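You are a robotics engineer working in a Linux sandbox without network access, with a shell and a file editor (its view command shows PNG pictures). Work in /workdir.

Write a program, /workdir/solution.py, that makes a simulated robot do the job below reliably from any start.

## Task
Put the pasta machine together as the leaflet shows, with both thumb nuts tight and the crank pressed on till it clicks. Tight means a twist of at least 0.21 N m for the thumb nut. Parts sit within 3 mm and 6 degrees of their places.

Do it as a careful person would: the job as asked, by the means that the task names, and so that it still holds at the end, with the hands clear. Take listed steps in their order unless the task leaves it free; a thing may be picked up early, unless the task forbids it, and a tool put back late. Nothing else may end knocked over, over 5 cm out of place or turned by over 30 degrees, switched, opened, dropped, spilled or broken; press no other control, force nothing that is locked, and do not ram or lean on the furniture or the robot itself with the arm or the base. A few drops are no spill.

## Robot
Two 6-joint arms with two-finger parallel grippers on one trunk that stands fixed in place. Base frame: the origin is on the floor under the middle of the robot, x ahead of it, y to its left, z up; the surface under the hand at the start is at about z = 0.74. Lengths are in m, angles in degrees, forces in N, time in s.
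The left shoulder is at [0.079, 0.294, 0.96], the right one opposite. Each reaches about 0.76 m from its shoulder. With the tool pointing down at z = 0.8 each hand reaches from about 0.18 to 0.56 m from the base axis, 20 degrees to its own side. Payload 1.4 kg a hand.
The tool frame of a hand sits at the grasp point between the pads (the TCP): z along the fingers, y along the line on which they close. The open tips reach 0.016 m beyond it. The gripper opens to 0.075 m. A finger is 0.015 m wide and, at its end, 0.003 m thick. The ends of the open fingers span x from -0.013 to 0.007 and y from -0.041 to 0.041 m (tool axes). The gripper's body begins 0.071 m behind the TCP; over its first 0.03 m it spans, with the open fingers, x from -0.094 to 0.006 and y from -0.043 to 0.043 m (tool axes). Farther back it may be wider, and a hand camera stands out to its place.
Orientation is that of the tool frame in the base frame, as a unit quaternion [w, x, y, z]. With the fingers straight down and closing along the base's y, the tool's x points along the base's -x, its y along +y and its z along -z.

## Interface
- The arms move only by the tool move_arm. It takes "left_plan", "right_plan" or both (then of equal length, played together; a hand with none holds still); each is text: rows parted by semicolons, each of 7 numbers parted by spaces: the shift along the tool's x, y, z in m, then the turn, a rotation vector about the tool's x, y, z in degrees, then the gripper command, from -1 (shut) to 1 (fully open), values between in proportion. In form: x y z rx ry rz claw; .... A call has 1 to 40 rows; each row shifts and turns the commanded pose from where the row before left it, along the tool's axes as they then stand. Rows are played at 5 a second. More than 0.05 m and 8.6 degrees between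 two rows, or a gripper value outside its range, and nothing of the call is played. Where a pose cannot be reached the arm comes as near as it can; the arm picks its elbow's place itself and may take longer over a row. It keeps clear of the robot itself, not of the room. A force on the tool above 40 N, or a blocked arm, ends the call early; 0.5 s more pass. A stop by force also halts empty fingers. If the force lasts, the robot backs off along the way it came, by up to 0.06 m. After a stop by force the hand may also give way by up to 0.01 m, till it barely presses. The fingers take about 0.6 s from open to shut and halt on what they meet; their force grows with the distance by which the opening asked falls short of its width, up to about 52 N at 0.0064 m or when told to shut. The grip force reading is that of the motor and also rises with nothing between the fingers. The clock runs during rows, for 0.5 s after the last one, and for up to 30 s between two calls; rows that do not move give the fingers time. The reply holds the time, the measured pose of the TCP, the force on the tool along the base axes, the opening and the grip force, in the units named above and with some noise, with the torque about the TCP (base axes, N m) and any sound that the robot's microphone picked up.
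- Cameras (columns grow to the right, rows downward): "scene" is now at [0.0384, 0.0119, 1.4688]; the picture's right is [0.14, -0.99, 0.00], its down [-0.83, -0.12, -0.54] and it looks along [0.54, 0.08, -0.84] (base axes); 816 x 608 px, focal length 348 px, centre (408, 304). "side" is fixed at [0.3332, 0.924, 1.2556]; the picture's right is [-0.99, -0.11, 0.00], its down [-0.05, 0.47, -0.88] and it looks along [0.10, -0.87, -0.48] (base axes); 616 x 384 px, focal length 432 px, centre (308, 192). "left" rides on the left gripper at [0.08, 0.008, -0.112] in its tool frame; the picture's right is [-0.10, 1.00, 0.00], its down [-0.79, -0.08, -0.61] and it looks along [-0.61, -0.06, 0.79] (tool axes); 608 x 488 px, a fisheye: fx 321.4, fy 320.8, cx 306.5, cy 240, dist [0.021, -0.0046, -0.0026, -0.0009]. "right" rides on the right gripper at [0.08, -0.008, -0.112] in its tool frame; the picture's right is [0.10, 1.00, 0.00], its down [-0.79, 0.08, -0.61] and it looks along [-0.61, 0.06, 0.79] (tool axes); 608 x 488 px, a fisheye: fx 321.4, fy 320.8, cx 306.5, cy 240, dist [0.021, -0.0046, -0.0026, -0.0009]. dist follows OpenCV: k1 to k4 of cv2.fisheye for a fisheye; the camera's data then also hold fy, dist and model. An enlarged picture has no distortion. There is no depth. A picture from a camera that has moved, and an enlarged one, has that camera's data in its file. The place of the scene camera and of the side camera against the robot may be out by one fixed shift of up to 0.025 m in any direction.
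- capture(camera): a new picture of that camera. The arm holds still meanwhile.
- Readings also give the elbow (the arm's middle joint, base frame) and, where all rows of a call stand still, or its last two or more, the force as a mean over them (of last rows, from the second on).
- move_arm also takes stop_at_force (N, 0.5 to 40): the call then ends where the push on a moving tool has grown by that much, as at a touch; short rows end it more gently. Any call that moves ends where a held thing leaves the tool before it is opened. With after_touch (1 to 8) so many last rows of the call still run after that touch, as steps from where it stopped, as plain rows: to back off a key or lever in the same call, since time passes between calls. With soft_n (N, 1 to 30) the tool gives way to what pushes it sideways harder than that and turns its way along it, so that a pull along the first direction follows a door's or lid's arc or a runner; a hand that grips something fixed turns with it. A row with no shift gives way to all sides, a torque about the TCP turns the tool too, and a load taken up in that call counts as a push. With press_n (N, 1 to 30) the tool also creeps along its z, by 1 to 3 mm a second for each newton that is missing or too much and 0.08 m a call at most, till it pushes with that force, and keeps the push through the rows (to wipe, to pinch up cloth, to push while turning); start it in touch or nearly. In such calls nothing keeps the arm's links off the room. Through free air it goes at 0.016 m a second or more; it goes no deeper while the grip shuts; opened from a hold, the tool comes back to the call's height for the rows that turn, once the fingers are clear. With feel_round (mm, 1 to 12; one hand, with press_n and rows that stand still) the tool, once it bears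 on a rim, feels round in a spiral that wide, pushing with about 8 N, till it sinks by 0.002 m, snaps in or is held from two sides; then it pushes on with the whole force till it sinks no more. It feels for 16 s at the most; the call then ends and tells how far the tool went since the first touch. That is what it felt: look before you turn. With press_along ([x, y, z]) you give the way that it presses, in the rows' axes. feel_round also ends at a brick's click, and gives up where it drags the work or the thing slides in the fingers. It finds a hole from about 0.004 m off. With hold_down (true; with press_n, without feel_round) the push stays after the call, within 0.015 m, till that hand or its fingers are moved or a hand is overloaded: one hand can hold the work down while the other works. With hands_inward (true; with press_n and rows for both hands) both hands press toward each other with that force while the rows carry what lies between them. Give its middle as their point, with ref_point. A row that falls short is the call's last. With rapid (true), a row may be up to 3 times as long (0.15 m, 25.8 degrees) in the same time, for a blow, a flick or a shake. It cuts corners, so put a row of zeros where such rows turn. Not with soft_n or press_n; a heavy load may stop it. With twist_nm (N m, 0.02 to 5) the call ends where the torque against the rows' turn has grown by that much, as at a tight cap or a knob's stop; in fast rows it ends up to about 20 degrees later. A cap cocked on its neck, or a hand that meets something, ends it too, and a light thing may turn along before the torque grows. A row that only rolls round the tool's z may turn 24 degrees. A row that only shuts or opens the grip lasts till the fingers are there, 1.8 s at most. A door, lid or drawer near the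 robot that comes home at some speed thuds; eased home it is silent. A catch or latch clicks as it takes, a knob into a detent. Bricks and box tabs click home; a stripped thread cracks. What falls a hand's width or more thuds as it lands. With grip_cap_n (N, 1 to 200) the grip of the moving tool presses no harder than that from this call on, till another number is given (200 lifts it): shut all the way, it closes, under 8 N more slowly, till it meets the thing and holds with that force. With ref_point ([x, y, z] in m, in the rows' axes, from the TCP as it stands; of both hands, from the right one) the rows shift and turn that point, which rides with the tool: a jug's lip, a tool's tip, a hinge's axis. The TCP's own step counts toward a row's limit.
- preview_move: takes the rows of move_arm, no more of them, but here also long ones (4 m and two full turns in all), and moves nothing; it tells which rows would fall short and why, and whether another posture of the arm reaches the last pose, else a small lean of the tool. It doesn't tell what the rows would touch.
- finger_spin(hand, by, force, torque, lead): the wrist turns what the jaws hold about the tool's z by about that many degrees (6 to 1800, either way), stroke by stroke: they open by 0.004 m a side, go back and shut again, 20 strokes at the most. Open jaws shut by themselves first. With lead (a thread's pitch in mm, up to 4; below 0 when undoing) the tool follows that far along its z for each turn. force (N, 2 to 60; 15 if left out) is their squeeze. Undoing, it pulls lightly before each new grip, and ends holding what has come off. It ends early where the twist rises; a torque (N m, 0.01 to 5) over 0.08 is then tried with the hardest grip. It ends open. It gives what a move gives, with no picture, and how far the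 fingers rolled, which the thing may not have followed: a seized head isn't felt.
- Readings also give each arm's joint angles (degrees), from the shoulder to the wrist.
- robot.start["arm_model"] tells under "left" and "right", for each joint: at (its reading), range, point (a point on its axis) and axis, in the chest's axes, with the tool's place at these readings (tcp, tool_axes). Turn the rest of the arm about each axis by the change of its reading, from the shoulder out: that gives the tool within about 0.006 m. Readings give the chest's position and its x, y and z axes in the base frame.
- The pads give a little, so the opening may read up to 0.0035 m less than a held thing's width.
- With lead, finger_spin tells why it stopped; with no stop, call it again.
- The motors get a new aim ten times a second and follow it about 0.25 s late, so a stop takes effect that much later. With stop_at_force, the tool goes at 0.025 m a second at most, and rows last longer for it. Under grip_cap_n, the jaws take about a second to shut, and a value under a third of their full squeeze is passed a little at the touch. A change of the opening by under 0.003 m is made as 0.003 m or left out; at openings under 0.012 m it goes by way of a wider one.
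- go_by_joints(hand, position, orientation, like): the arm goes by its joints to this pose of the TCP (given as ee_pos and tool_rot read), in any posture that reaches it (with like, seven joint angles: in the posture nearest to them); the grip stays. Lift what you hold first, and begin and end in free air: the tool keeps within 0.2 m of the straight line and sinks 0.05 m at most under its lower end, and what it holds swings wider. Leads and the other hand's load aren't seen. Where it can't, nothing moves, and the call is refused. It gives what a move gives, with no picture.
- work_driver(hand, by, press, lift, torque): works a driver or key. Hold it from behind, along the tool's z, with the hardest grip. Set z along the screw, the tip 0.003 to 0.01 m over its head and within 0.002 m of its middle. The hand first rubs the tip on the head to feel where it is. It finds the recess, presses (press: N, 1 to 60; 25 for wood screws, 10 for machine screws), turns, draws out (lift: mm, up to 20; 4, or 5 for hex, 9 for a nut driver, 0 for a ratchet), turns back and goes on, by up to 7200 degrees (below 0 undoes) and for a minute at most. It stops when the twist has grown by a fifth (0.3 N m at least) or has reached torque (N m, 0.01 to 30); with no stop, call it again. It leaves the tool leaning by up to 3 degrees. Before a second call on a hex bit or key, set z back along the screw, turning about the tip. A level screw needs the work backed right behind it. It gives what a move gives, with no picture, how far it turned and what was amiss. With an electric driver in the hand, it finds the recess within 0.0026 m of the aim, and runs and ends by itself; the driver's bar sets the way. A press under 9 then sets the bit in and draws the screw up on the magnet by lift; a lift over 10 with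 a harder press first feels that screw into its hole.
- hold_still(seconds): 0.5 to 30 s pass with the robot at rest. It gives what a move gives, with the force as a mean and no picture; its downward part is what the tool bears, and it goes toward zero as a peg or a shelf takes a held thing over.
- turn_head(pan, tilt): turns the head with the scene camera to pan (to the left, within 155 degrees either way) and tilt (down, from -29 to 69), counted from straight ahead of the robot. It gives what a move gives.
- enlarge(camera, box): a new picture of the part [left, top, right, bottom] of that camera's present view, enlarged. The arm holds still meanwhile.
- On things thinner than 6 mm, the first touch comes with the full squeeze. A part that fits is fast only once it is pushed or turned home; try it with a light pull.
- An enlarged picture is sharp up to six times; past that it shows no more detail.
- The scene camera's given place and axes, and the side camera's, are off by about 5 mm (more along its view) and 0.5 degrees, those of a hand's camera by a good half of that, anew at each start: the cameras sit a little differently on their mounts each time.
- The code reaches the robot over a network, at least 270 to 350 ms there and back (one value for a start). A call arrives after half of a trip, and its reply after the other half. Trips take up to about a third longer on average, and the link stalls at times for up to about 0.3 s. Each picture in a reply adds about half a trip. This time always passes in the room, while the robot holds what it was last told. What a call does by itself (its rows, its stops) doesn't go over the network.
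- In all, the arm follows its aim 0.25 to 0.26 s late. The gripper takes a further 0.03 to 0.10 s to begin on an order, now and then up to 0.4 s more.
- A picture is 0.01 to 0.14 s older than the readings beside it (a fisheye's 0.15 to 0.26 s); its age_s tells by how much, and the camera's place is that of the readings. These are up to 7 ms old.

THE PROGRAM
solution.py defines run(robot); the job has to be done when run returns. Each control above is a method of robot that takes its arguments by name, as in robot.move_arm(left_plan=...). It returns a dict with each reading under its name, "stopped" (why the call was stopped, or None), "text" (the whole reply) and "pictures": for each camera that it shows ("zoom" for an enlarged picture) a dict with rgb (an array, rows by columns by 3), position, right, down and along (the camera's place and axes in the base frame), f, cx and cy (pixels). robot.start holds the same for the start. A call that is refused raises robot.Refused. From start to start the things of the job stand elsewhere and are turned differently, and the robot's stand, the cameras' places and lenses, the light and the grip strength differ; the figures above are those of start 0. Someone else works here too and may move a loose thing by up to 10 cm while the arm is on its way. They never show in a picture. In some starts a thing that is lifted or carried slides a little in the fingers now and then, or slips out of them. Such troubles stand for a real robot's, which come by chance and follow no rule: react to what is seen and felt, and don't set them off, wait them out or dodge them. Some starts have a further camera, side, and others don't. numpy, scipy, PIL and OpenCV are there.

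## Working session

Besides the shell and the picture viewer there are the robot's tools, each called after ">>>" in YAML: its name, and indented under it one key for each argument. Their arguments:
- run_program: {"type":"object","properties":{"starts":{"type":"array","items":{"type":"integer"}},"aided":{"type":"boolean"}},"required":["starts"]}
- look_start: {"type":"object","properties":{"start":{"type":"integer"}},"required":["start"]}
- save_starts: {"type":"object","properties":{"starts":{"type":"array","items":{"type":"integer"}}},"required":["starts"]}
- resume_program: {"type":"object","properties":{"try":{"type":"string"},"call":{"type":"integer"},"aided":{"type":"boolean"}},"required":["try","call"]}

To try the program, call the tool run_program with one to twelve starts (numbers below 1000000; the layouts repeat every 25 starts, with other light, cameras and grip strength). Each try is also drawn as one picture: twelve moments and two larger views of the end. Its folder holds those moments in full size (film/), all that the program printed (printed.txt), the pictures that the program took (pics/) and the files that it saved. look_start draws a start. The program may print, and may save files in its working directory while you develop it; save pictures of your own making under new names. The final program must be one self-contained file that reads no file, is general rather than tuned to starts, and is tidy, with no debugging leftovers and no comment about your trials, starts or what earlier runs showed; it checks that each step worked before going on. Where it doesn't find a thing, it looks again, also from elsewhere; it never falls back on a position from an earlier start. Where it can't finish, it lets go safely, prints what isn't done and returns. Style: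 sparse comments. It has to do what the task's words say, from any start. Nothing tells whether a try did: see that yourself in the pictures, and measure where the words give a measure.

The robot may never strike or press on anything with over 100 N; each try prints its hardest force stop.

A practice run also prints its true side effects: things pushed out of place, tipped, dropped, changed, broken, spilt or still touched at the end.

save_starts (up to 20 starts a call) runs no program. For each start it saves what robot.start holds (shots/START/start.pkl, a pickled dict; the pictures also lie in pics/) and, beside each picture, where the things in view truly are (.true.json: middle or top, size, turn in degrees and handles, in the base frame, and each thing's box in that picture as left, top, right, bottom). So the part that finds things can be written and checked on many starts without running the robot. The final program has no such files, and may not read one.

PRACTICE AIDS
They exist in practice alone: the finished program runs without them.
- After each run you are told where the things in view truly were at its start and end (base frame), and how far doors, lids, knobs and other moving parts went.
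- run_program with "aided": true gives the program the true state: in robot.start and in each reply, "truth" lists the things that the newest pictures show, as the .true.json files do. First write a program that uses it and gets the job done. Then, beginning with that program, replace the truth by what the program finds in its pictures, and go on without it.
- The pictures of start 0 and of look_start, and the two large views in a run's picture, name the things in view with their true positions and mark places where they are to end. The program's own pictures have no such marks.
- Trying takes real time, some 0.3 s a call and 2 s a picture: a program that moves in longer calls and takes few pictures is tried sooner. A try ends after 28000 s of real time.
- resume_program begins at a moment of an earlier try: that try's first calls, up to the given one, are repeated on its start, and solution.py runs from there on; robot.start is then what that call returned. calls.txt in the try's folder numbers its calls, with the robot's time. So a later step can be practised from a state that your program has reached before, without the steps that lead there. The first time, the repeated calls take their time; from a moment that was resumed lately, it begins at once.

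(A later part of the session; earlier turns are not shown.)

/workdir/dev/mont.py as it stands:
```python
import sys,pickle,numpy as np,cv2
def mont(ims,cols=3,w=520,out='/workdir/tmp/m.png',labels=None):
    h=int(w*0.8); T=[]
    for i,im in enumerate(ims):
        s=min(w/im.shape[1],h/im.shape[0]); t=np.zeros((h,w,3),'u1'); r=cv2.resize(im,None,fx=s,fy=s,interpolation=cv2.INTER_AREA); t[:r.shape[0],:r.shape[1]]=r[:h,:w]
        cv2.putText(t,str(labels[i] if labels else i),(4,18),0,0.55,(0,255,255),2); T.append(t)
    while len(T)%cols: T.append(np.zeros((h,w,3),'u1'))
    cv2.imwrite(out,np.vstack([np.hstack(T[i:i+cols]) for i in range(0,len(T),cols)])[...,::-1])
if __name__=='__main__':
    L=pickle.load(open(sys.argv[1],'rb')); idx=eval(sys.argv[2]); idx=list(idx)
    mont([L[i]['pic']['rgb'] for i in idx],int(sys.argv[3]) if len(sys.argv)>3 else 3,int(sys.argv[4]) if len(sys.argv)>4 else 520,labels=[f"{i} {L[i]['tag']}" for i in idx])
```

>>> run_program:
  starts: [26,27,28,29,30,31,32,33]

```text
start 26: the program ran to its end; ended at 1132 s after 621 calls; force stops 0; side effects: none; picture: runs/038_start26/film.png
truly, at the start (base frame, m): pasta machine frame middle [0.466, 0.189, 0.823], turned -36.0 degrees; drive roller middle [0.354, 0.496, 0.769], turned 0.0 degrees; smooth roller middle [0.416, 0.503, 0.769], turned 0.0 degrees; grooved roller middle [0.478, 0.503, 0.769], turned 0.0 degrees; grooved roller middle [0.54, 0.503, 0.769], turned 0.0 degrees; gear middle [0.276, 0.608, 0.764], turned 0.0 degrees; gear middle [0.276, 0.556, 0.764], turned 0.0 degrees; gear middle [0.276, 0.504, 0.764], turned 0.0 degrees; gear middle [0.276, 0.452, 0.764], turned 0.0 degrees; bearing block middle [0.28, -0.145, 0.763], turned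 6.0 degrees; bearing block middle [0.329, -0.138, 0.763], turned -58.0 degrees; bearing block middle [0.25, -0.264, 0.763], turned 51.0 degrees; bearing block middle [0.467, -0.066, 0.763], turned 129.0 degrees; keeper bar middle [0.568, -0.027, 0.756], turned 124.0 degrees; keeper bar middle [0.503, -0.113, 0.756], turned -90.0 degrees; feed table middle [0.382, -0.08, 0.763], turned -90.0 degrees
truly, at the end (base frame, m): pasta machine frame middle [0.358, 0.155, 0.823], turned -97.0 degrees; drive roller middle [0.373, 0.131, 0.82], turned 174.0 degrees; smooth roller middle [0.374, 0.139, 0.851], turned 173.0 degrees; grooved roller middle [0.302, 0.146, 0.82], turned -7.0 degrees; grooved roller middle [0.302, 0.146, 0.851], turned -7.0 degrees; gear middle [0.278, 0.597, 0.759], turned 74.0 degrees; gear middle [0.311, 0.225, 0.82], turned 173.0 degrees; gear middle [0.382, 0.217, 0.82], turned -6.0 degrees; gear middle [0.275, 0.438, 0.761], turned 84.0 degrees; bearing block middle [0.28, -0.145, 0.763], turned 6.0 degrees; bearing block middle [0.329, -0.138, 0.763], turned -58.0 degrees; bearing block middle [0.25, -0.264, 0.763], turned 51.0 degrees; bearing block middle [0.467, -0.066, 0.763], turned 129.0 degrees; keeper bar middle [0.568, -0.027, 0.756], turned 124.0 degrees; keeper bar middle [0.541, 0.073, 0.747], turned -45.0 degrees; feed table middle [0.382, -0.08, 0.763], turned -90.0 degrees
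Setback: the lower front gear does not go in.
Setback: the lower front gear does not go in.
Setback: the left arm was stopped: left hand out of reach, approached as far as the arm can.
Setback: the gear is not where it was seen.
Setback: the gear is not where it was seen.
Setback: the gear is not where it was seen.
Setback: the gear is not where it was seen.
Setback: the gear is not where it was seen.
Setback: the gear is not where it was seen.
Setback: the gear is not where it was seen.
Setback: the gear is not where it was seen.
Setback: the gear is not where it was seen.
Setback: the gear is not where it was seen.
Setback: the gear is not where it was seen.

start 27: the program ran to its end; ended at 1356 s after 657 calls; force stops 1, the hardest at 52 N; side effects: none; picture: runs/038_start27/film.png
truly, at the start (base frame, m): pasta machine frame middle [0.457, 0.236, 0.823], turned 33.0 degrees; drive roller middle [0.436, 0.531, 0.769], turned 2.0 degrees; smooth roller middle [0.498, 0.54, 0.769], turned 2.0 degrees; grooved roller middle [0.56, 0.542, 0.769], turned 2.0 degrees; grooved roller middle [0.622, 0.544, 0.769], turned 2.0 degrees; gear middle [0.354, 0.64, 0.764], turned 2.0 degrees; gear middle [0.356, 0.588, 0.764], turned 2.0 degrees; gear middle [0.358, 0.536, 0.764], turned 2.0 degrees; gear middle [0.36, 0.484, 0.764], turned 2.0 degrees; bearing block middle [0.295, 0.052, 0.754], turned 42.0 degrees; bearing block middle [0.37, -0.063, 0.763], turned -47.0 degrees; bearing block middle [0.311, -0.002, 0.763], turned -162.0 degrees; bearing block middle [0.309, -0.133, 0.763], turned 160.0 degrees; keeper bar middle [0.559, -0.009, 0.756], turned -92.0 degrees; keeper bar middle [0.61, -0.095, 0.756], turned -60.0 degrees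; feed table middle [0.438, -0.059, 0.763], turned -92.0 degrees
truly, at the end (base frame, m): pasta machine frame middle [0.383, 0.211, 0.823], turned -92.0 degrees; drive roller middle [0.4, 0.189, 0.82], turned -2.0 degrees; smooth roller middle [0.4, 0.195, 0.851], turned 178.0 degrees; grooved roller middle [0.328, 0.197, 0.82], turned -2.0 degrees; grooved roller middle [0.328, 0.199, 0.851], turned -2.0 degrees; gear middle [0.33, 0.277, 0.82], turned -2.0 degrees; gear middle [0.403, 0.275, 0.85], turned 180.0 degrees; gear middle [0.402, 0.275, 0.82], turned -2.0 degrees; gear middle [0.361, 0.473, 0.759], turned 75.0 degrees; bearing block middle [0.295, 0.052, 0.754], turned 42.0 degrees; bearing block middle [0.37, -0.063, 0.763], turned -47.0 degrees; bearing block middle [0.311, -0.002, 0.763], turned -162.0 degrees; bearing block middle [0.309, -0.133, 0.763], turned 160.0 degrees; keeper bar middle [0.559, -0.009, 0.756], turned -92.0 degrees; keeper bar middle [0.61, -0.095, 0.756], turned -60.0 degrees; feed table middle [0.438, -0.059, 0.763], turned -92.0 degrees
Setback: the lower front gear does not go in.
Setback: the gear is not where it was seen.
Setback: the gear is not where it was seen.
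Setback: the gear is not where it was seen.
Setback: no way to fit the upper front gear.
Setback: the left arm was stopped: stopped in row 10 (left hand): the force on the tool passed its limit at 52 N (the readings are from after the stop); the commanded pose is now the measured one.
Setback: the gear is not where it was seen.
Setback: the gear is not where it was seen.
Setback: the gear is not where it was seen.
Setback: no gear was found.
Setback: the gear is not where it was seen.
Setback: the gear is not where it was seen.
Setback: the gear is not where it was seen.

start 28: the program ran to its end; ended at 1726 s after 973 calls; force stops 0; side effects: none; picture: runs/038_start28/film.png
truly, at the start (base frame, m): pasta machine frame middle [0.422, 0.182, 0.823], turned 171.0 degrees; drive roller middle [0.361, 0.494, 0.769], turned 6.0 degrees; smooth roller middle [0.422, 0.506, 0.769], turned 6.0 degrees; grooved roller middle [0.484, 0.513, 0.769], turned 6.0 degrees; grooved roller middle [0.546, 0.519, 0.769], turned 6.0 degrees; gear middle [0.273, 0.597, 0.764], turned 6.0 degrees; gear middle [0.278, 0.545, 0.764], turned 6.0 degrees; gear middle [0.283, 0.493, 0.764], turned 6.0 degrees; gear middle [0.288, 0.442, 0.764], turned 6.0 degrees; bearing block middle [0.285, -0.011, 0.763], turned -48.0 degrees; bearing block middle [0.421, -0.127, 0.763], turned -135.0 degrees; bearing block middle [0.283, -0.148, 0.763], turned 13.0 degrees; bearing block middle [0.207, -0.117, 0.751], turned 80.0 degrees; keeper bar middle [0.525, -0.038, 0.756], turned 117.0 degrees; keeper bar middle [0.505, -0.104, 0.756], turned -90.0 degrees; feed table middle [0.363, -0.025, 0.759], turned -117.0 degrees
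truly, at the end (base frame, m): pasta machine frame middle [0.381, 0.181, 0.823], turned -106.0 degrees; drive roller middle [0.392, 0.154, 0.82], turned -16.0 degrees; smooth roller middle [0.394, 0.161, 0.851], turned 164.0 degrees; grooved roller middle [0.325, 0.181, 0.82], turned -16.0 degrees; grooved roller middle [0.324, 0.181, 0.851], turned -16.0 degrees; gear middle [0.416, 0.238, 0.85], turned -17.0 degrees; gear middle [0.347, 0.258, 0.85], turned -16.0 degrees; gear middle [0.417, 0.237, 0.82], turned -16.0 degrees; gear middle [0.347, 0.258, 0.82], turned -16.0 degrees; bearing block middle [0.343, 0.245, 0.872], turned -107.0 degrees; bearing block middle [0.307, 0.118, 0.872], turned -107.0 degrees; bearing block middle [0.412, 0.225, 0.872], turned 75.0 degrees; bearing block middle [0.375, 0.098, 0.872], turned -106.0 degrees; keeper bar middle [0.342, 0.107, 0.889], turned 74.0 degrees; keeper bar middle [0.377, 0.235, 0.889], turned -106.0 degrees; feed table middle [0.452, 0.144, 0.829], turned -107.0 degrees
Setback: the right arm was stopped: stopped in row 4 (right hand): the held thing left the tool; the commanded pose is now the measured one.
Setback: the block has slipped out of the hand.
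Setback: the left arm was stopped: stopped in row 4 (left hand): the held thing left the tool; the commanded pose is now the measured one.
Setback: the nut has slipped out of the hand.
Setback: the nut was not gripped.
Setback: the feed table is not where it was seen.
Setback: the feed table is not where it was seen.
Setback: the feed table is not where it was seen.
Setback: no way to fit the guard.
Setback: no way to fit the guard.
Setback: no way to fit the guard.
Setback: no way to fit the guard.
Setback: no way to fit the guard.
Setback: no way to fit the guard.
Setback: no way to fit the guard.
Setback: no way to fit the guard.
Setback: no way to fit the guard.
Setback: no way to fit the guard.
Setback: no way to fit the guard.
Setback: no way to fit the guard.

start 29: the program ran to its end; ended at 720 s after 398 calls; force stops 0; side effects: none; picture: runs/038_start29/film.png
truly, at the start (base frame, m): pasta machine frame middle [0.378, 0.432, 0.823], turned -112.0 degrees; drive roller middle [0.055, 0.59, 0.769], turned 45.0 degrees; smooth roller middle [0.094, 0.639, 0.769], turned 45.0 degrees; grooved roller middle [0.138, 0.683, 0.769], turned 45.0 degrees; grooved roller middle [0.182, 0.727, 0.769], turned 45.0 degrees; gear middle [-0.079, 0.614, 0.764], turned 45.0 degrees; gear middle [-0.042, 0.577, 0.764], turned 45.0 degrees; gear middle [-0.005, 0.541, 0.764], turned 45.0 degrees; gear middle [0.031, 0.504, 0.764], turned 45.0 degrees; bearing block middle [0.449, 0.156, 0.763], turned 173.0 degrees; bearing block middle [0.408, 0.104, 0.763], turned -118.0 degrees; bearing block middle [0.632, 0.263, 0.763], turned -99.0 degrees; bearing block middle [0.402, 0.197, 0.763], turned -13.0 degrees; keeper bar middle [0.529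, 0.324, 0.756], turned -45.0 degrees; keeper bar middle [0.577, 0.276, 0.756], turned -45.0 degrees; feed table middle [0.468, 0.214, 0.763], turned -45.0 degrees
truly, at the end (base frame, m): pasta machine frame middle [0.378, 0.432, 0.823], turned -112.0 degrees; drive roller middle [0.387, 0.405, 0.82], turned 158.0 degrees; smooth roller middle [0.094, 0.639, 0.769], turned 45.0 degrees; grooved roller middle [0.322, 0.438, 0.82], turned -22.0 degrees; grooved roller middle [0.182, 0.726, 0.769], turned 45.0 degrees; gear middle [-0.079, 0.614, 0.764], turned 45.0 degrees; gear middle [-0.042, 0.577, 0.764], turned 45.0 degrees; gear middle [-0.006, 0.54, 0.764], turned 45.0 degrees; gear middle [0.353, 0.512, 0.82], turned -22.0 degrees; bearing block middle [0.449, 0.156, 0.763], turned 173.0 degrees; bearing block middle [0.408, 0.104, 0.763], turned -118.0 degrees; bearing block middle [0.632, 0.263, 0.763], turned -99.0 degrees; bearing block middle [0.402, 0.197, 0.763], turned -13.0 degrees; keeper bar middle [0.529, 0.324, 0.756], turned -45.0 degrees; keeper bar middle [0.577, 0.276, 0.756], turned -45.0 degrees; feed table middle [0.468, 0.214, 0.763], turned -45.0 degrees
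Setback: the gear is not where it was seen.
Setback: the gear is not where it was seen.
Setback: the gear is not where it was seen.
Setback: no way to fit the lower back gear.
Setback: the gear is not where it was seen.
Setback: no way to fit the lower back gear.
Setback: no way to fit the lower back gear.
Setback: no way to fit the lower back gear.
Setback: no way to fit the lower back gear.
Setback: no way to fit the lower back gear.
Setback: no way to fit the lower back gear.
Setback: no way to fit the lower back gear.

start 30: the program ran to its end; ended at 925 s after 381 calls; force stops 0; side effects: none; picture: runs/038_start30/film.png
truly, at the start (base frame, m): pasta machine frame middle [0.516, 0.064, 0.823], turned -150.0 degrees; drive roller middle [0.463, 0.396, 0.769], turned 8.0 degrees; smooth roller middle [0.524, 0.411, 0.769], turned 8.0 degrees; grooved roller middle [0.585, 0.42, 0.769], turned 8.0 degrees; grooved roller middle [0.647, 0.429, 0.769], turned 8.0 degrees; gear middle [0.37, 0.495, 0.764], turned 8.0 degrees; gear middle [0.378, 0.443, 0.764], turned 8.0 degrees; gear middle [0.385, 0.392, 0.764], turned 8.0 degrees; gear middle [0.393, 0.34, 0.764], turned 8.0 degrees; bearing block middle [0.371, -0.164, 0.763], turned 80.0 degrees; bearing block middle [0.404, -0.085, 0.75], turned 102.0 degrees; bearing block middle [0.623, -0.113, 0.75], turned 85.0 degrees; bearing block middle [0.445, -0.243, 0.763], turned -48.0 degrees; keeper bar middle [0.635, -0.176, 0.756], turned -95.0 degrees; keeper bar middle [0.629, -0.244, 0.756], turned -95.0 degrees; feed table middle [0.511, -0.2, 0.763], turned -95.0 degrees
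truly, at the end (base frame, m): pasta machine frame middle [0.445, 0.063, 0.823], turned -99.0 degrees; drive roller middle [0.459, 0.039, 0.82], turned -8.0 degrees; smooth roller middle [0.524, 0.411, 0.769], turned 8.0 degrees; grooved roller middle [0.388, 0.056, 0.82], turned -8.0 degrees; grooved roller middle [0.647, 0.429, 0.769], turned 8.0 degrees; gear middle [0.371, 0.495, 0.764], turned 8.0 degrees; gear middle [0.378, 0.444, 0.764], turned 8.0 degrees; gear middle [0.386, 0.392, 0.764], turned 8.0 degrees; gear middle [0.393, 0.341, 0.764], turned 8.0 degrees; bearing block middle [0.371, -0.164, 0.763], turned 80.0 degrees; bearing block middle [0.404, -0.085, 0.75], turned 102.0 degrees; bearing block middle [0.623, -0.113, 0.75], turned 85.0 degrees; bearing block middle [0.445, -0.243, 0.763], turned -48.0 degrees; keeper bar middle [0.635, -0.176, 0.756], turned -95.0 degrees; keeper bar middle [0.629, -0.244, 0.756], turned -95.0 degrees; feed table middle [0.511, -0.2, 0.763], turned -95.0 degrees
Setback: the gear is not where it was seen.
Setback: the gear is not where it was seen.
Setback: the gear is not where it was seen.
Setback: the gear is not where it was seen.
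Setback: the gear is not where it was seen.
Setback: the gear is not where it was seen.
Setback: the gear is not where it was seen.
Setback: the gear is not where it was seen.
Setback: the gear lies otherwise than planned for.
Setback: the gear is not where it was seen.
Setback: the gear is not where it was seen.
Setback: the gear is not where it was seen.

start 31: the program ran to its end; ended at 1971 s after 1113 calls; force stops 0; side effects: none; picture: runs/038_start31/film.png
truly, at the start (base frame, m): pasta machine frame middle [0.432, 0.09, 0.823], turned -86.0 degrees; drive roller middle [0.361, 0.392, 0.769], turned -2.0 degrees; smooth roller middle [0.424, 0.397, 0.769], turned -2.0 degrees; grooved roller middle [0.485, 0.395, 0.769], turned -2.0 degrees; grooved roller middle [0.547, 0.393, 0.769], turned -2.0 degrees; gear middle [0.286, 0.505, 0.764], turned -2.0 degrees; gear middle [0.285, 0.453, 0.764], turned -2.0 degrees; gear middle [0.284, 0.401, 0.764], turned -2.0 degrees; gear middle [0.282, 0.349, 0.764], turned -2.0 degrees; bearing block middle [0.493, -0.098, 0.754], turned 172.0 degrees; bearing block middle [0.344, -0.235, 0.763], turned 60.0 degrees; bearing block middle [0.444, -0.074, 0.751], turned -3.0 degrees; bearing block middle [0.259, -0.365, 0.763], turned 143.0 degrees; keeper bar middle [0.57, -0.099, 0.754], turned 152.0 degrees; keeper bar middle [0.526, -0.194, 0.756], turned 85.0 degrees; feed table middle [0.362, -0.139, 0.76], turned -137.0 degrees
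truly, at the end (base frame, m): pasta machine frame middle [0.33, 0.079, 0.823], turned -93.0 degrees; drive roller middle [0.346, 0.057, 0.82], turned 177.0 degrees; smooth roller middle [0.346, 0.062, 0.851], turned -3.0 degrees; grooved roller middle [0.275, 0.067, 0.82], turned -3.0 degrees; grooved roller middle [0.274, 0.066, 0.851], turned -3.0 degrees; gear middle [0.351, 0.142, 0.85], turned -3.0 degrees; gear middle [0.279, 0.15, 0.85], turned -3.0 degrees; gear middle [0.279, 0.146, 0.82], turned -3.0 degrees; gear middle [0.351, 0.142, 0.82], turned 177.0 degrees; bearing block middle [0.278, 0.132, 0.872], turned -93.0 degrees; bearing block middle [0.343, -0.003, 0.872], turned 88.0 degrees; bearing block middle [0.35, 0.128, 0.872], turned -93.0 degrees; bearing block middle [0.271, 0.0, 0.872], turned -93.0 degrees; keeper bar middle [0.313, 0.13, 0.889], turned 87.0 degrees; keeper bar middle [0.306, -0.001, 0.889], turned 87.0 degrees; feed table middle [0.406, 0.06, 0.829], turned -93.0 degrees
Setback: the left arm was stopped: left hand out of reach, approached as far as the arm can.
Setback: the frame is not where it was.
Setback: out of the left arm's reach.
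Setback: no way to fit the upper front gear.
Setback: the nut lies otherwise than planned for.
Setback: the nut is not where it was seen.

start 32: the program ran to its end; ended at 802 s after 447 calls; force stops 0; side effects: none; picture: runs/038_start32/film.png
truly, at the start (base frame, m): pasta machine frame middle [0.426, -0.08, 0.823], turned -165.0 degrees; drive roller middle [0.407, 0.239, 0.769], turned 2.0 degrees; smooth roller middle [0.469, 0.247, 0.769], turned 2.0 degrees; grooved roller middle [0.531, 0.249, 0.769], turned 2.0 degrees; grooved roller middle [0.593, 0.252, 0.769], turned 2.0 degrees; gear middle [0.325, 0.348, 0.764], turned 2.0 degrees; gear middle [0.327, 0.296, 0.764], turned 2.0 degrees; gear middle [0.329, 0.244, 0.764], turned 2.0 degrees; gear middle [0.331, 0.192, 0.764], turned 2.0 degrees; bearing block middle [0.631, -0.249, 0.754], turned 85.0 degrees; bearing block middle [0.368, -0.338, 0.763], turned 164.0 degrees; bearing block middle [0.492, -0.242, 0.754], turned 38.0 degrees; bearing block middle [0.532, -0.484, 0.763], turned 167.0 degrees; keeper bar middle [0.551, -0.294, 0.756], turned -5.0 degrees; keeper bar middle [0.569, -0.387, 0.756], turned -90.0 degrees; feed table middle [0.451, -0.373, 0.763], turned -77.0 degrees
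truly, at the end (base frame, m): pasta machine frame middle [0.414, -0.049, 0.823], turned -110.0 degrees; drive roller middle [0.423, -0.076, 0.82], turned -20.0 degrees; smooth roller middle [0.425, -0.069, 0.851], turned -20.0 degrees; grooved roller middle [0.357, -0.045, 0.82], turned -20.0 degrees; grooved roller middle [0.357, -0.043, 0.851], turned -20.0 degrees; gear middle [0.385, 0.032, 0.85], turned -20.0 degrees; gear middle [0.385, 0.031, 0.82], turned -20.0 degrees; gear middle [0.453, 0.005, 0.82], turned -20.0 degrees; gear middle [0.453, 0.006, 0.85], turned -20.0 degrees; bearing block middle [0.35, -0.233, 0.75], turned -30.0 degrees; bearing block middle [0.335, -0.106, 0.872], turned -110.0 degrees; bearing block middle [0.403, -0.131, 0.872], turned 70.0 degrees; bearing block middle [0.38, 0.018, 0.872], turned -110.0 degrees; keeper bar middle [0.551, -0.294, 0.756], turned -5.0 degrees; keeper bar middle [0.569, -0.387, 0.756], turned -90.0 degrees; feed table middle [0.451, -0.373, 0.763], turned -77.0 degrees
Setback: the block is not where it was seen.
Setback: the block is not where it was seen.
Setback: the left arm was stopped: left hand out of reach, approached as far as the arm can.
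Setback: the left arm was stopped: left hand out of reach, approached as far as the arm can.
Setback: the left arm was stopped: left hand out of reach, approached as far as the arm can.
Setback: the left arm was stopped: left hand out of reach, approached as far as the arm can.
Setback: the left arm was stopped: left hand out of reach, approached as far as the arm can.
Setback: the left arm was stopped: left hand out of reach, approached as far as the arm can.
Setback: the left arm was stopped: left hand out of reach, approached as far as the arm can.
Setback: the left arm was stopped: left hand out of reach, approached as far as the arm can.
Setback: the left arm was stopped: left hand out of reach, approached as far as the arm can.
Setback: the left arm was stopped: left hand out of reach, approached as far as the arm can.
Setback: the left arm was stopped: left hand out of reach, approached as far as the arm can.

start 33: the program ran to its end; ended at 1134 s after 672 calls; force stops 0; side effects: none; picture: runs/038_start33/film.png
truly, at the start (base frame, m): pasta machine frame middle [0.511, 0.002, 0.823], turned -5.0 degrees; drive roller middle [0.425, 0.343, 0.769], turned 2.0 degrees; smooth roller middle [0.487, 0.352, 0.769], turned 2.0 degrees; grooved roller middle [0.549, 0.354, 0.769], turned 2.0 degrees; grooved roller middle [0.61, 0.356, 0.769], turned 2.0 degrees; gear middle [0.343, 0.452, 0.764], turned 2.0 degrees; gear middle [0.345, 0.4, 0.764], turned 2.0 degrees; gear middle [0.347, 0.348, 0.764], turned 2.0 degrees; gear middle [0.348, 0.296, 0.764], turned 2.0 degrees; bearing block middle [0.391, -0.267, 0.763], turned -85.0 degrees; bearing block middle [0.326, -0.286, 0.763], turned -55.0 degrees; bearing block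 middle [0.333, -0.224, 0.763], turned -10.0 degrees; bearing block middle [0.324, -0.415, 0.763], turned -85.0 degrees; keeper bar middle [0.519, -0.189, 0.756], turned 37.0 degrees; keeper bar middle [0.56, -0.273, 0.756], turned -88.0 degrees; feed table middle [0.438, -0.244, 0.763], turned -88.0 degrees
truly, at the end (base frame, m): pasta machine frame middle [0.401, -0.004, 0.823], turned -88.0 degrees; drive roller middle [0.419, -0.026, 0.82], turned 2.0 degrees; smooth roller middle [0.42, -0.019, 0.851], turned 2.0 degrees; grooved roller middle [0.347, -0.022, 0.82], turned 2.0 degrees; grooved roller middle [0.347, -0.021, 0.851], turned 2.0 degrees; gear middle [0.417, 0.061, 0.82], turned 2.0 degrees; gear middle [0.345, 0.058, 0.82], turned -178.0 degrees; gear middle [0.418, 0.061, 0.85], turned -178.0 degrees; gear middle [0.345, 0.059, 0.85], turned -178.0 degrees; bearing block middle [0.346, 0.045, 0.872], turned -89.0 degrees; bearing block middle [0.418, 0.047, 0.872], turned -88.0 degrees; bearing block middle [0.349, -0.087, 0.872], turned 92.0 degrees; bearing block middle [0.421, -0.084, 0.872], turned -88.0 degrees; keeper bar middle [0.382, 0.046, 0.889], turned -88.0 degrees; keeper bar middle [0.384, -0.085, 0.889], turned -88.0 degrees; feed table middle [0.438, -0.244, 0.763], turned -88.0 degrees
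Setback: the gear is not where it was seen.
Setback: the nut lies otherwise than planned for.
Setback: the nut is not where it was seen.
Setback: no way to fit the gear side nut.
Setback: no way to fit the gear side nut.
Setback: no way to fit the gear side nut.
Setback: no way to fit the gear side nut.
Setback: no way to fit the gear side nut.
Setback: no way to fit the gear side nut.
Setback: no way to fit the gear side nut.
Setback: no way to fit the gear side nut.
Setback: no way to fit the gear side nut.
Setback: no way to fit the gear side nut.
```

```bash
cd /workdir; cat > dev/lg.sh <<'E'
#!/bin/bash
# lg.sh run from to
awk -v a=${2:-0} -v b=${3:-99999} '$1>=a && $1<=b' /workdir/runs/$1*/log.txt | grep -v ' turn ' | grep -v "${4:-XXXX}" | cut -c1-${W:-190}
E
chmod +x dev/lg.sh; grep -h "MARK end\| mem " runs/038_*/log.txt; dev/lg.sh 038_start30 0 200 'SEE cal'
```

```text
621 MARK end t=1132 real=1661 cpu=300
621 mem 422
657 MARK end t=1356 real=1740 cpu=288
657 mem 396
973 MARK end t=1599 real=2659 cpu=267
973 mem 370
398 MARK end t=720 real=1107 cpu=243
398 mem 429
381 MARK end t=924 real=1205 cpu=253
381 mem 400
1113 MARK end t=1970 real=3063 cpu=240
1113 mem 395
447 MARK end t=802 real=1105 cpu=142
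447 mem 357
672 MARK end t=999 real=1777 cpu=216
672 mem 382
14 SURVEY [509.06 70.25] -150.34 guar0.55 groo0.43 groo0.42 feed0.46 keep0.75 keep0.73 driv0.47 smoo0.41 bloc0.76 bloc0.75 bloc0.70 bloc0.68 gear0.41 gear0.38 gear0.36 cran0.29 nut0.52 nut0.
17 white [67.92 58.25 49.97] [133.95 136.46 122.70] 152
39 calibrated left 8 [-15.34 4.29 3.40] [0.22 0.06 1.02 -2.59 0.50 0.94] [-2.61 2.70 -2.06 0.74 -7.10 -2.67] [1.93 1.32 2.72 1.75 1.10 2.71 2.25 2.46]
39 MARK calibrated t=80 real=147 cpu=29
43 white [112.08 109.70 98.85] [133.95 136.46 122.70] 200
65 calibrated right 8 [1.86 12.49 -3.42] [0.07 0.58 -0.19 2.70 -1.79 -2.31] [0.34 0.15 -9.62 1.94 2.14 1.08] [1.72 0.63 1.27 0.96 2.02 1.24 3.02 3.35]
65 MARK calibrated t=128 real=194 cpu=31
65 stand [492.51] 92.47 4.43 [0.42 0.07] -90.34
68 SEE frame 0.62 (0.001029 0.32)
72 pulled 0 12 10.90 1.24 1.27 11.51 11.00 5.00 13.70 [15.40 -6.90 -9.80] None
73 pulled 3 12 10.57 3.16 0.87 0.47 11.52 6.15 16.10 [2.50 8.60 -2.10] None
74 pulled 6 12 14.92 7.06 2.18 0.68 12.16 6.20 20.30 [3.90 4.10 -13.60] None
75 pulled 9 12 9.12 1.45 4.02 11.04 12.40 6.27 14.50 [6.90 6.20 -11.60] None
81 SEE located [437.46 69.70] -98.34
81 MARK pulled t=166 real=234 cpu=33
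81 stand [89.21] 89.21 0 [0.44 0.07] -98.34
81 plan lower front roller [0.58 0.43 0.77] 0.80 (0 53) False
83 SEE spot grooved roller 0.49 0.48 [-3.70 2.49 0.66] 2.01
88 at grip [0.40 -1.78 -1.16] [-0.01 -0.02 0.48 -0.12 -0.04 0.09]
89 gripped 30.40 30.40 [0.73 -0.26 -0.67]
91 lifted 30.40 [0.08 -1.03 0.57 -0.27 -0.09 0.03] [7.00 1.60 -3.20]
91 MARK taken t=186 real=257 cpu=36
94 SEE held grooved roller 0.48 [2.45 -0.29 -2.40] [0.01 0.03 0.04]
94 SEE aim 0.62 [-0.22 0.92 -0.24] [-0.20 0.14 0.03]
97 hover 74.24 [0.14 0.53 0.00] [0.09 -0.28 0.03 -0.36 0.11 0.03]
98 SEE held grooved roller 0.46 [-0.02 0.04 -1.27] [0.03 1.20 0.10]
98 SEE aim 0.62 [0.30 -0.72 1.34] [-0.17 -0.12 0.00]
98 MARK hover t=199 real=281 cpu=39
99 peck 0 68.90 60.90 -> 65.35 [-0.00 0.00 0.00] [-2.47 0.13 0.00] [0.13 0.04 0.11]
100 peck 1 65.35 58.35 -> 58.55 [0.41 0.37 0.00] [0.27 -0.48 0.00] [0.18 -0.23 0.27]
101 peck 1 58.55 40.55 -> 40.81 [0.41 0.37 0.00] [0.46 -0.59 0.00] [0.04 -0.04 -0.19]
102 peck 1 40.81 22.81 -> 22.88 [0.41 0.37 0.00] [0.85 -0.99 0.00] [-0.11 0.09 -0.20]
103 peck 1 22.88 4.88 -> 4.47 [0.41 0.37 0.00] [0.60 -1.24 0.00] [-0.28 0.19 -0.23]
104 peck 1 4.47 -5.00 -> 1.40 [0.41 0.37 0.00] [0.68 -1.18 0.00] [-0.25 0.12 -0.10]
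105 SEE held grooved roller 0.46 [0.59 0.08 0.44] [-0.06 1.18 -0.21]
105 SEE aim 0.49 [-1.13 -0.07 0.73] [-0.03 0.09 0.15]
105 home? 0.12 [-0.00 0.15 0.00]
109 SEE seated lower front roller 0.53 [0.17 -0.27 -0.92] [0.00 -0.42 -0.13]
109 MARK lower front roller t=219 real=313 cpu=41
109 plan lower back roller [0.45 0.40 0.77] 1.67 (0 132) False
111 SEE spot drive roller 0.25 0.33 [-3.42 -0.05 -2.38] 0.16
115 at grip [0.02 0.47 -0.83] [-0.09 -0.15 0.53 -0.33 -0.01 -0.14]
116 gripped 30.40 30.40 [0.44 0.47 0.50]
117 lifted 30.40 [0.04 -0.60 0.45 -0.14 -0.02 0.00] [-0.40 0.10 -3.30]
117 MARK taken t=234 real=330 cpu=42
119 SEE held drive roller 0.52 [1.20 -0.33 -4.58] [-0.08 1.62 -0.14]
119 SEE aim 0.49 [3.08 1.66 0.90] [-0.20 -0.05 -0.03]
124 hover 74.24 [-0.31 -0.58 0.00] [-0.22 -0.21 -0.03 -0.28 -0.23 -0.16]
125 SEE held drive roller 0.52 [-0.03 -0.08 -0.06] [0.03 -0.06 0.05]
125 SEE aim 0.49 [-1.80 -0.83 0.46] [-0.01 0.06 -0.06]
125 MARK hover t=246 real=351 cpu=45
126 peck 0 68.90 60.90 -> 64.34 [-0.00 0.00 0.00] [1.91 -0.37 0.00] [0.19 -0.25 -0.04]
127 peck 0 64.34 46.34 -> 52.05 [-0.00 0.00 0.00] [1.93 -0.50 0.00] [0.26 -0.31 -0.03]
128 peck 1 52.05 45.05 -> 47.95 [0.41 0.37 0.00] [0.91 -0.37 0.00] [-0.12 -0.36 0.01]
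129 peck 1 47.95 29.95 -> 32.34 [0.41 0.37 0.00] [0.84 -0.62 0.00] [-0.29 -0.33 0.01]
130 peck 1 32.34 14.34 -> 16.84 [0.41 0.37 0.00] [0.73 -0.75 0.00] [-0.28 -0.33 0.03]
131 peck 1 16.84 -1.16 -> 0.48 [0.41 0.37 0.00] [0.70 -0.80 0.00] [-0.44 -0.29 0.05]
132 SEE held drive roller 0.38 [-0.20 -0.39 0.11] [0.15 -0.38 0.24]
132 SEE aim 0.40 [-0.97 -0.19 -0.40] [-0.01 -0.10 -0.22]
132 home? 0.85 [0.60 -0.22 0.00]
136 SEE seated lower back roller 0.45 [0.11 0.20 -0.05] [-0.00 0.09 0.24]
136 MARK lower back roller t=266 real=383 cpu=47
136 plan lower front gear [0.38 0.40 0.77] 0.90 (0 12) False
138 SEE spot gear 0.13 0.60 [-1.67 0.66 -1.18] 1.61
138 SETBACK the gear is not where it was seen
148 SURVEY [436.43 69.55] -98.35 guar0.54 groo0.44 feed0.47 keep0.75 keep0.72 smoo0.34 bloc0.75 bloc0.74 bloc0.70 bloc0.69 gear0.36 gear0.35 cran0.29 nut0.52 nut0.38
148 plan lower front gear [0.37 0.45 0.77] 0.90 (0 12) False
150 SEE spot gear 0.12 0.59 [-2.68 3.49 -0.81] 0.26
150 SETBACK the gear is not where it was seen
160 SURVEY [436.47 69.55] -98.35 guar0.54 groo0.43 feed0.46 keep0.75 keep0.72 smoo0.34 bloc0.75 bloc0.73 bloc0.71 bloc0.69 gear0.35 cran0.29 nut0.52 nut0.39
160 plan lower front gear [0.36 0.50 0.76] 0.90 (0 12) False
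163 SEE spot gear 0.12 0.59 [-3.64 3.40 -0.45] 0.51
163 SETBACK the gear is not where it was seen
173 SURVEY [436.43 69.55] -98.35 guar0.54 groo0.43 feed0.46 keep0.75 keep0.72 smoo0.34 bloc0.75 bloc0.74 bloc0.70 bloc0.69 cran0.29 nut0.52 nut0.38
175 SEE hunt gear [0.64 -0.33 0.76] ()
177 SEE hunt gear [0.64 -0.16 0.76] ()
179 SEE hunt gear [0.49 -0.17 0.76] ()
182 SEE hunt gear [0.62 0.33 0.76] ()
184 SEE hunt gear [0.48 0.32 0.76] ()
187 SEE hunt gear [0.49 -0.01 0.76] ()
190 SEE hunt gear [0.47 0.48 0.76] ()
192 SEE hunt gear [0.48 0.16 0.76] ()
194 SEE hunt gear [0.62 0.49 0.76] ()
197 SEE hunt gear [0.78 -0.16 0.76] ()
199 SEE hunt gear [0.50 -0.33 0.76] ()
```

```bash
cd /workdir; for s in 26 27 28 29 30 31 32 33; do echo == $s; grep -h "white\|calibrated [lr]" runs/038_start$s/log.txt | cut -c1-170; grep -h "SEE spot" runs/038_start$s/log.txt | awk '{n=$4; i=5; if ($5=="roller"||$5=="table") i=6; printf "%s:%s %s/%s, ",$1,substr(n,1,4),$i,$(i+1)} END {print ""}'; done
```

```text
== 26
21 white [125.21 135.86 127.46] [87.96 100.52 96.83] 165
43 calibrated left 8 [9.51 -0.14 -0.77] [-0.19 -0.15 0.56 0.92 1.23 3.82] [1.36 0.08 -0.67 -2.01 0.09 -0.56] [2.01 1.69 1.96 2.37 1.32 2.05 1.25 2.36]
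47 white [76.43 78.50 72.48] [87.96 100.52 96.83] 272
69 calibrated right 8 [-2.51 2.02 2.02] [-0.63 0.34 0.76 -1.21 0.53 3.31] [2.15 -2.26 -7.41 -4.10 -0.51 -1.62] [3.37 1.90 1.47 2.64 3.07 2.03 1.81 2.05]
107:groo 0.41/0.42, 132:driv 0.28/0.34, 159:gear 0.38/0.62, 232:gear 0.34/0.61, 271:gear 0.29/0.59, 346:gear 0.57/0.73, 366:smoo 0.23/0.30, 391:groo 0.49/0.51, 432:gear 0.14/0.35, 450:gear 0.11/0.39, 468:gear 0.08078/0.35, 486:gear 0.0751/0.34, 502:gear 0.13/0.41, 520:gear 0.13/0.39, 538:gear 0.09433/0.38, 555:keep 0.60/0.61, 570:gear 0.03201/0.16, 587:gear 0.05522/0, 604:gear 0.05203/0.22, 620:gear 0.18/0.37, 
== 27
15 white [110.61 118.07 115.76] [103.77 106.87 104.98] 193
37 calibrated left 8 [12.42 1.96 -0.82] [0.43 -0.17 0.23 0.05 0.57 3.01] [2.15 1.51 -4.70 -0.82 2.92 0.81] [1.13 1.88 2.16 1.04 0.57 3.12 1.10 2.06]
41 white [53.30 58.61 59.22] [103.77 106.87 104.98] 295
63 calibrated right 8 [20.51 8.74 -4.61] [0.62 0.53 -0.28 1.70 -1.40 -2.51] [0.11 1.33 -4.12 -3.65 -1.74 -1.81] [1.90 2.87 3.60 3.44 1.80 1.71 1.62 1.63]
115:groo 0.36/0.39, 142:driv 0.49/0.43, 172:gear 0.32/0.60, 242:gear 0.33/0.59, 271:gear 0.26/0.55, 292:smoo 0.32/0.42, 318:groo 0.38/0.40, 344:gear 0.33/0.58, 367:gear 0.18/0.47, 378:gear 0.13/0.39, 388:gear 0.08045/0.21, 523:gear 0.12/0.43, 534:gear 0.18/0.41, 545:gear 0.13/0.25, 634:gear 0.15/0.46, 645:gear 0.15/0.32, 656:gear 0.07646/0.21, 
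== 28
15 white [122.50 132.15 127.40] [95.00 106.81 106.84] 193
37 calibrated left 8 [11.38 -1.15 0.31] [0.96 -0.07 0.58 -0.09 -0.41 1.31] [0.67 1.27 -4.82 3.69 0.37 -0.18] [1.71 1.11 1.61 1.07 1.48 0.88 1.38 1.32]
41 white [106.89 91.15 77.04] [95.00 106.81 106.84] 191
63 calibrated right 8 [1.96 -2.21 1.81] [1.25 0.84 -0.43 -2.77 -2.35 1.68] [1.09 -0.18 -1.91 -7.09 -0.29 -0.89] [2.86 3.11 2.25 4.40 1.69 1.94 1.89 3.15]
84:groo 0.38/0.50, 109:driv 0.47/0.39, 137:gear 0.42/0.62, 165:gear 0.36/0.59, 190:groo 0.44/0.47, 214:smoo 0.30/0.36, 238:gear 0.40/0.60, 262:gear 0.30/0.56, 286:bloc 0.79/0.79, 311:bloc 0.72/0.72, 339:bloc 0.53/0.56, 363:bloc 0.24/0.60, 381:bloc 0.60/0.60, 398:bloc 0.64/0.65, 430:keep 0.70/0.70, 469:keep 0.42/0.43, 495:nut 0.58/0.67, 514:nut 0.61/0.73, 534:nut 0.61/0.71, 673:nut 0.34/0.44, 815:feed 0.18/0.88, 827:feed 0.21/0.90, 855:feed 0.20/0.78, 869:feed 0.28/0.81, 
== 29
28 white [122.33 115.75 96.08] [102.27 105.61 97.26] 121
50 calibrated left 8 [-2.63 8.52 -1.83] [-0.01 0.07 0.07 1.93 -1.87 -1.02] [-2.58 1.77 5.60 10.06 -2.60 0.09] [3.25 2.14 1.69 2.12 3.02 4.19 1.35 4.07]
54 white [125.36 123.67 109.47] [102.27 105.61 97.26] 70
76 calibrated right 8 [-19.17 5.48 -1.54] [0.13 1.31 -0.58 -1.68 -0.79 1.02] [-1.54 3.75 -6.65 -0.52 2.30 3.39] [3.11 1.08 1.51 2.09 3.65 3.49 1.27 1.32]
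80:groo 0.49/0.46, 105:driv 0.45/0.37, 135:gear 0.23/0.53, 170:gear 0.21/0.52, 192:gear 0.19/0.49, 214:gear 0.17/0.45, 257:gear 0.06483/0.29, 
== 30
17 white [67.92 58.25 49.97] [133.95 136.46 122.70] 152
39 calibrated left 8 [-15.34 4.29 3.40] [0.22 0.06 1.02 -2.59 0.50 0.94] [-2.61 2.70 -2.06 0.74 -7.10 -2.67] [1.93 1.32 2.72 1.75 1.10 2.71 2.25 2.46]
43 white [112.08 109.70 98.85] [133.95 136.46 122.70] 200
65 calibrated right 8 [1.86 12.49 -3.42] [0.07 0.58 -0.19 2.70 -1.79 -2.31] [0.34 0.15 -9.62 1.94 2.14 1.08] [1.72 0.63 1.27 0.96 2.02 1.24 3.02 3.35]
83:groo 0.49/0.48, 111:driv 0.25/0.33, 138:gear 0.13/0.60, 150:gear 0.12/0.59, 163:gear 0.12/0.59, 238:gear 0.0927/0.33, 250:gear 0.13/0.59, 262:gear 0.13/0.57, 274:gear 0.13/0.58, 286:gear 0.16/0.37, 311:gear 0.26/0, 323:gear 0.13/0.60, 335:gear 0.20/0.87, 380:gear 0.05491/0.27, 
== 31
21 white [88.54 95.34 80.16] [93.04 102.73 99.14] 166
43 calibrated left 8 [7.78 -0.88 2.06] [-0.03 0.35 0.42 0.67 1.31 3.20] [-1.88 -2.43 -2.66 -0.48 -0.36 1.73] [1.76 5.62 3.46 0.86 2.38 2.59 3.19 1.58]
47 white [112.62 117.11 108.98] [93.04 102.73 99.14] 334
69 calibrated right 8 [15.53 5.35 -6.08] [-0.65 0.75 -0.71 3.86 0.83 -1.60] [1.34 -0.38 -4.41 -2.68 0.26 -1.18] [3.02 1.76 3.09 1.50 1.24 1.79 2.43 1.04]
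123:groo 0.41/0.44, 155:driv 0.51/0.42, 185:gear 0.33/0.63, 212:gear 0.31/0.61, 237:smoo 0.37/0.39, 271:groo 0.34/0.40, 300:smoo 0.50/0.49, 328:gear 0.33/0.62, 365:gear 0.32/0.61, 478:gear 0.26/0.55, 504:bloc 0.84/0.84, 523:bloc 0.61/0.62, 547:bloc 0.60/0.64, 573:bloc 0.29/0.71, 605:keep 0.62/0.63, 630:keep 0.65/0.65, 658:nut 0.56/0.27, 674:nut 0.63/0.68, 816:nut 0.10/0.13, 833:nut 0.42/0.48, 851:nut 0.35/0.46, 992:feed 0.23/0.90, 1016:guar 0.69/0.77, 1036:guar 0.70/0.76, 1062:cran 0.46/0.48, 
== 32
15 white [141.20 142.58 133.55] [145.82 150.01 139.36] 204
37 calibrated left 8 [-0.27 14.27 -0.85] [0.81 0.54 -0.12 -0.53 -1.81 3.29] [2.86 -0.84 0.91 3.28 -0.62 -2.34] [2.37 2.12 0.92 1.30 2.18 2.56 1.03 1.88]
41 white [158.61 163.45 158.20] [145.82 150.01 139.36] 209
63 calibrated right 8 [7.32 17.85 -0.89] [-0.56 0.21 0.20 0.96 -0.03 -1.56] [0.20 -0.04 -4.16 3.20 3.01 1.95] [2.08 1.18 3.30 1.38 3.03 1.91 2.34 1.71]
80:groo 0.46/0.45, 112:driv 0.58/0.60, 140:gear 0.46/0.63, 160:gear 0.45/0.62, 183:groo 0.38/0.46, 213:smoo 0.52/0.57, 239:gear 0.43/0.62, 278:gear 0.28/0.62, 301:bloc 0.77/0.78, 324:bloc 0.56/0.56, 350:bloc 0.74/0.74, 373:bloc 0.21/0.31, 388:bloc 0.11/0, 399:bloc 0.43/0.52, 
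== 33
15 white [73.38 73.21 62.30] [87.08 87.75 79.33] 135
37 calibrated left 8 [-27.45 6.36 2.08] [-1.43 0.36 -0.20 -6.44 3.88 -5.22] [-1.29 -0.44 -6.24 1.56 1.69 1.65] [1.38 0.82 2.33 1.28 1.58 1.90 1.24 3.95]
41 white [88.22 91.09 87.13] [87.08 87.75 79.33] 186
63 calibrated right 8 [-3.69 5.90 -1.08] [-0.42 0.25 0.22 -0.44 -0.37 -0.86] [-0.47 2.07 0.39 5.32 -2.47 -1.67] [2.32 1.56 2.56 2.28 0.97 2.53 2.75 1.50]
84:groo 0.47/0.47, 112:driv 0.62/0.63, 143:gear 0.08215/0.39, 155:gear 0.59/0.73, 177:gear 0.64/0.77, 198:smoo 0.60/0.57, 220:groo 0.53/0.49, 246:gear 0.66/0.77, 267:gear 0.64/0.74, 288:bloc 0.71/0.71, 309:bloc 0.50/0.50, 333:bloc 0.70/0.71, 356:bloc 0.68/0.68, 382:keep 0.69/0.69, 405:keep 0.57/0.58, 427:nut 0.52/0.69, 568:nut 0.28/0.27, 581:nut 0.20/0.27, 
```

```bash
cd /workdir; rm -f tmp/m.png; python3 - <<'E'
import sys,glob,cv2; sys.path.insert(0,'dev')
from mont import mont
fs=[]
for s in range(26,34):
    L=[l.split() for l in open(f'runs/038_start{s}/log.txt') if 'SEE spot gear' in l]
    for l in L[:1]+L[-1:]: fs+=glob.glob(f'runs/038_start{s}/see/{int(l[0]):04d}_spot.jpg')
mont([cv2.imread(f)[...,::-1] for f in fs],4,380,labels=[f.split('start')[-1].replace('/see/',':')[:-4] for f in fs])
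E
```

```text
(no output)
```

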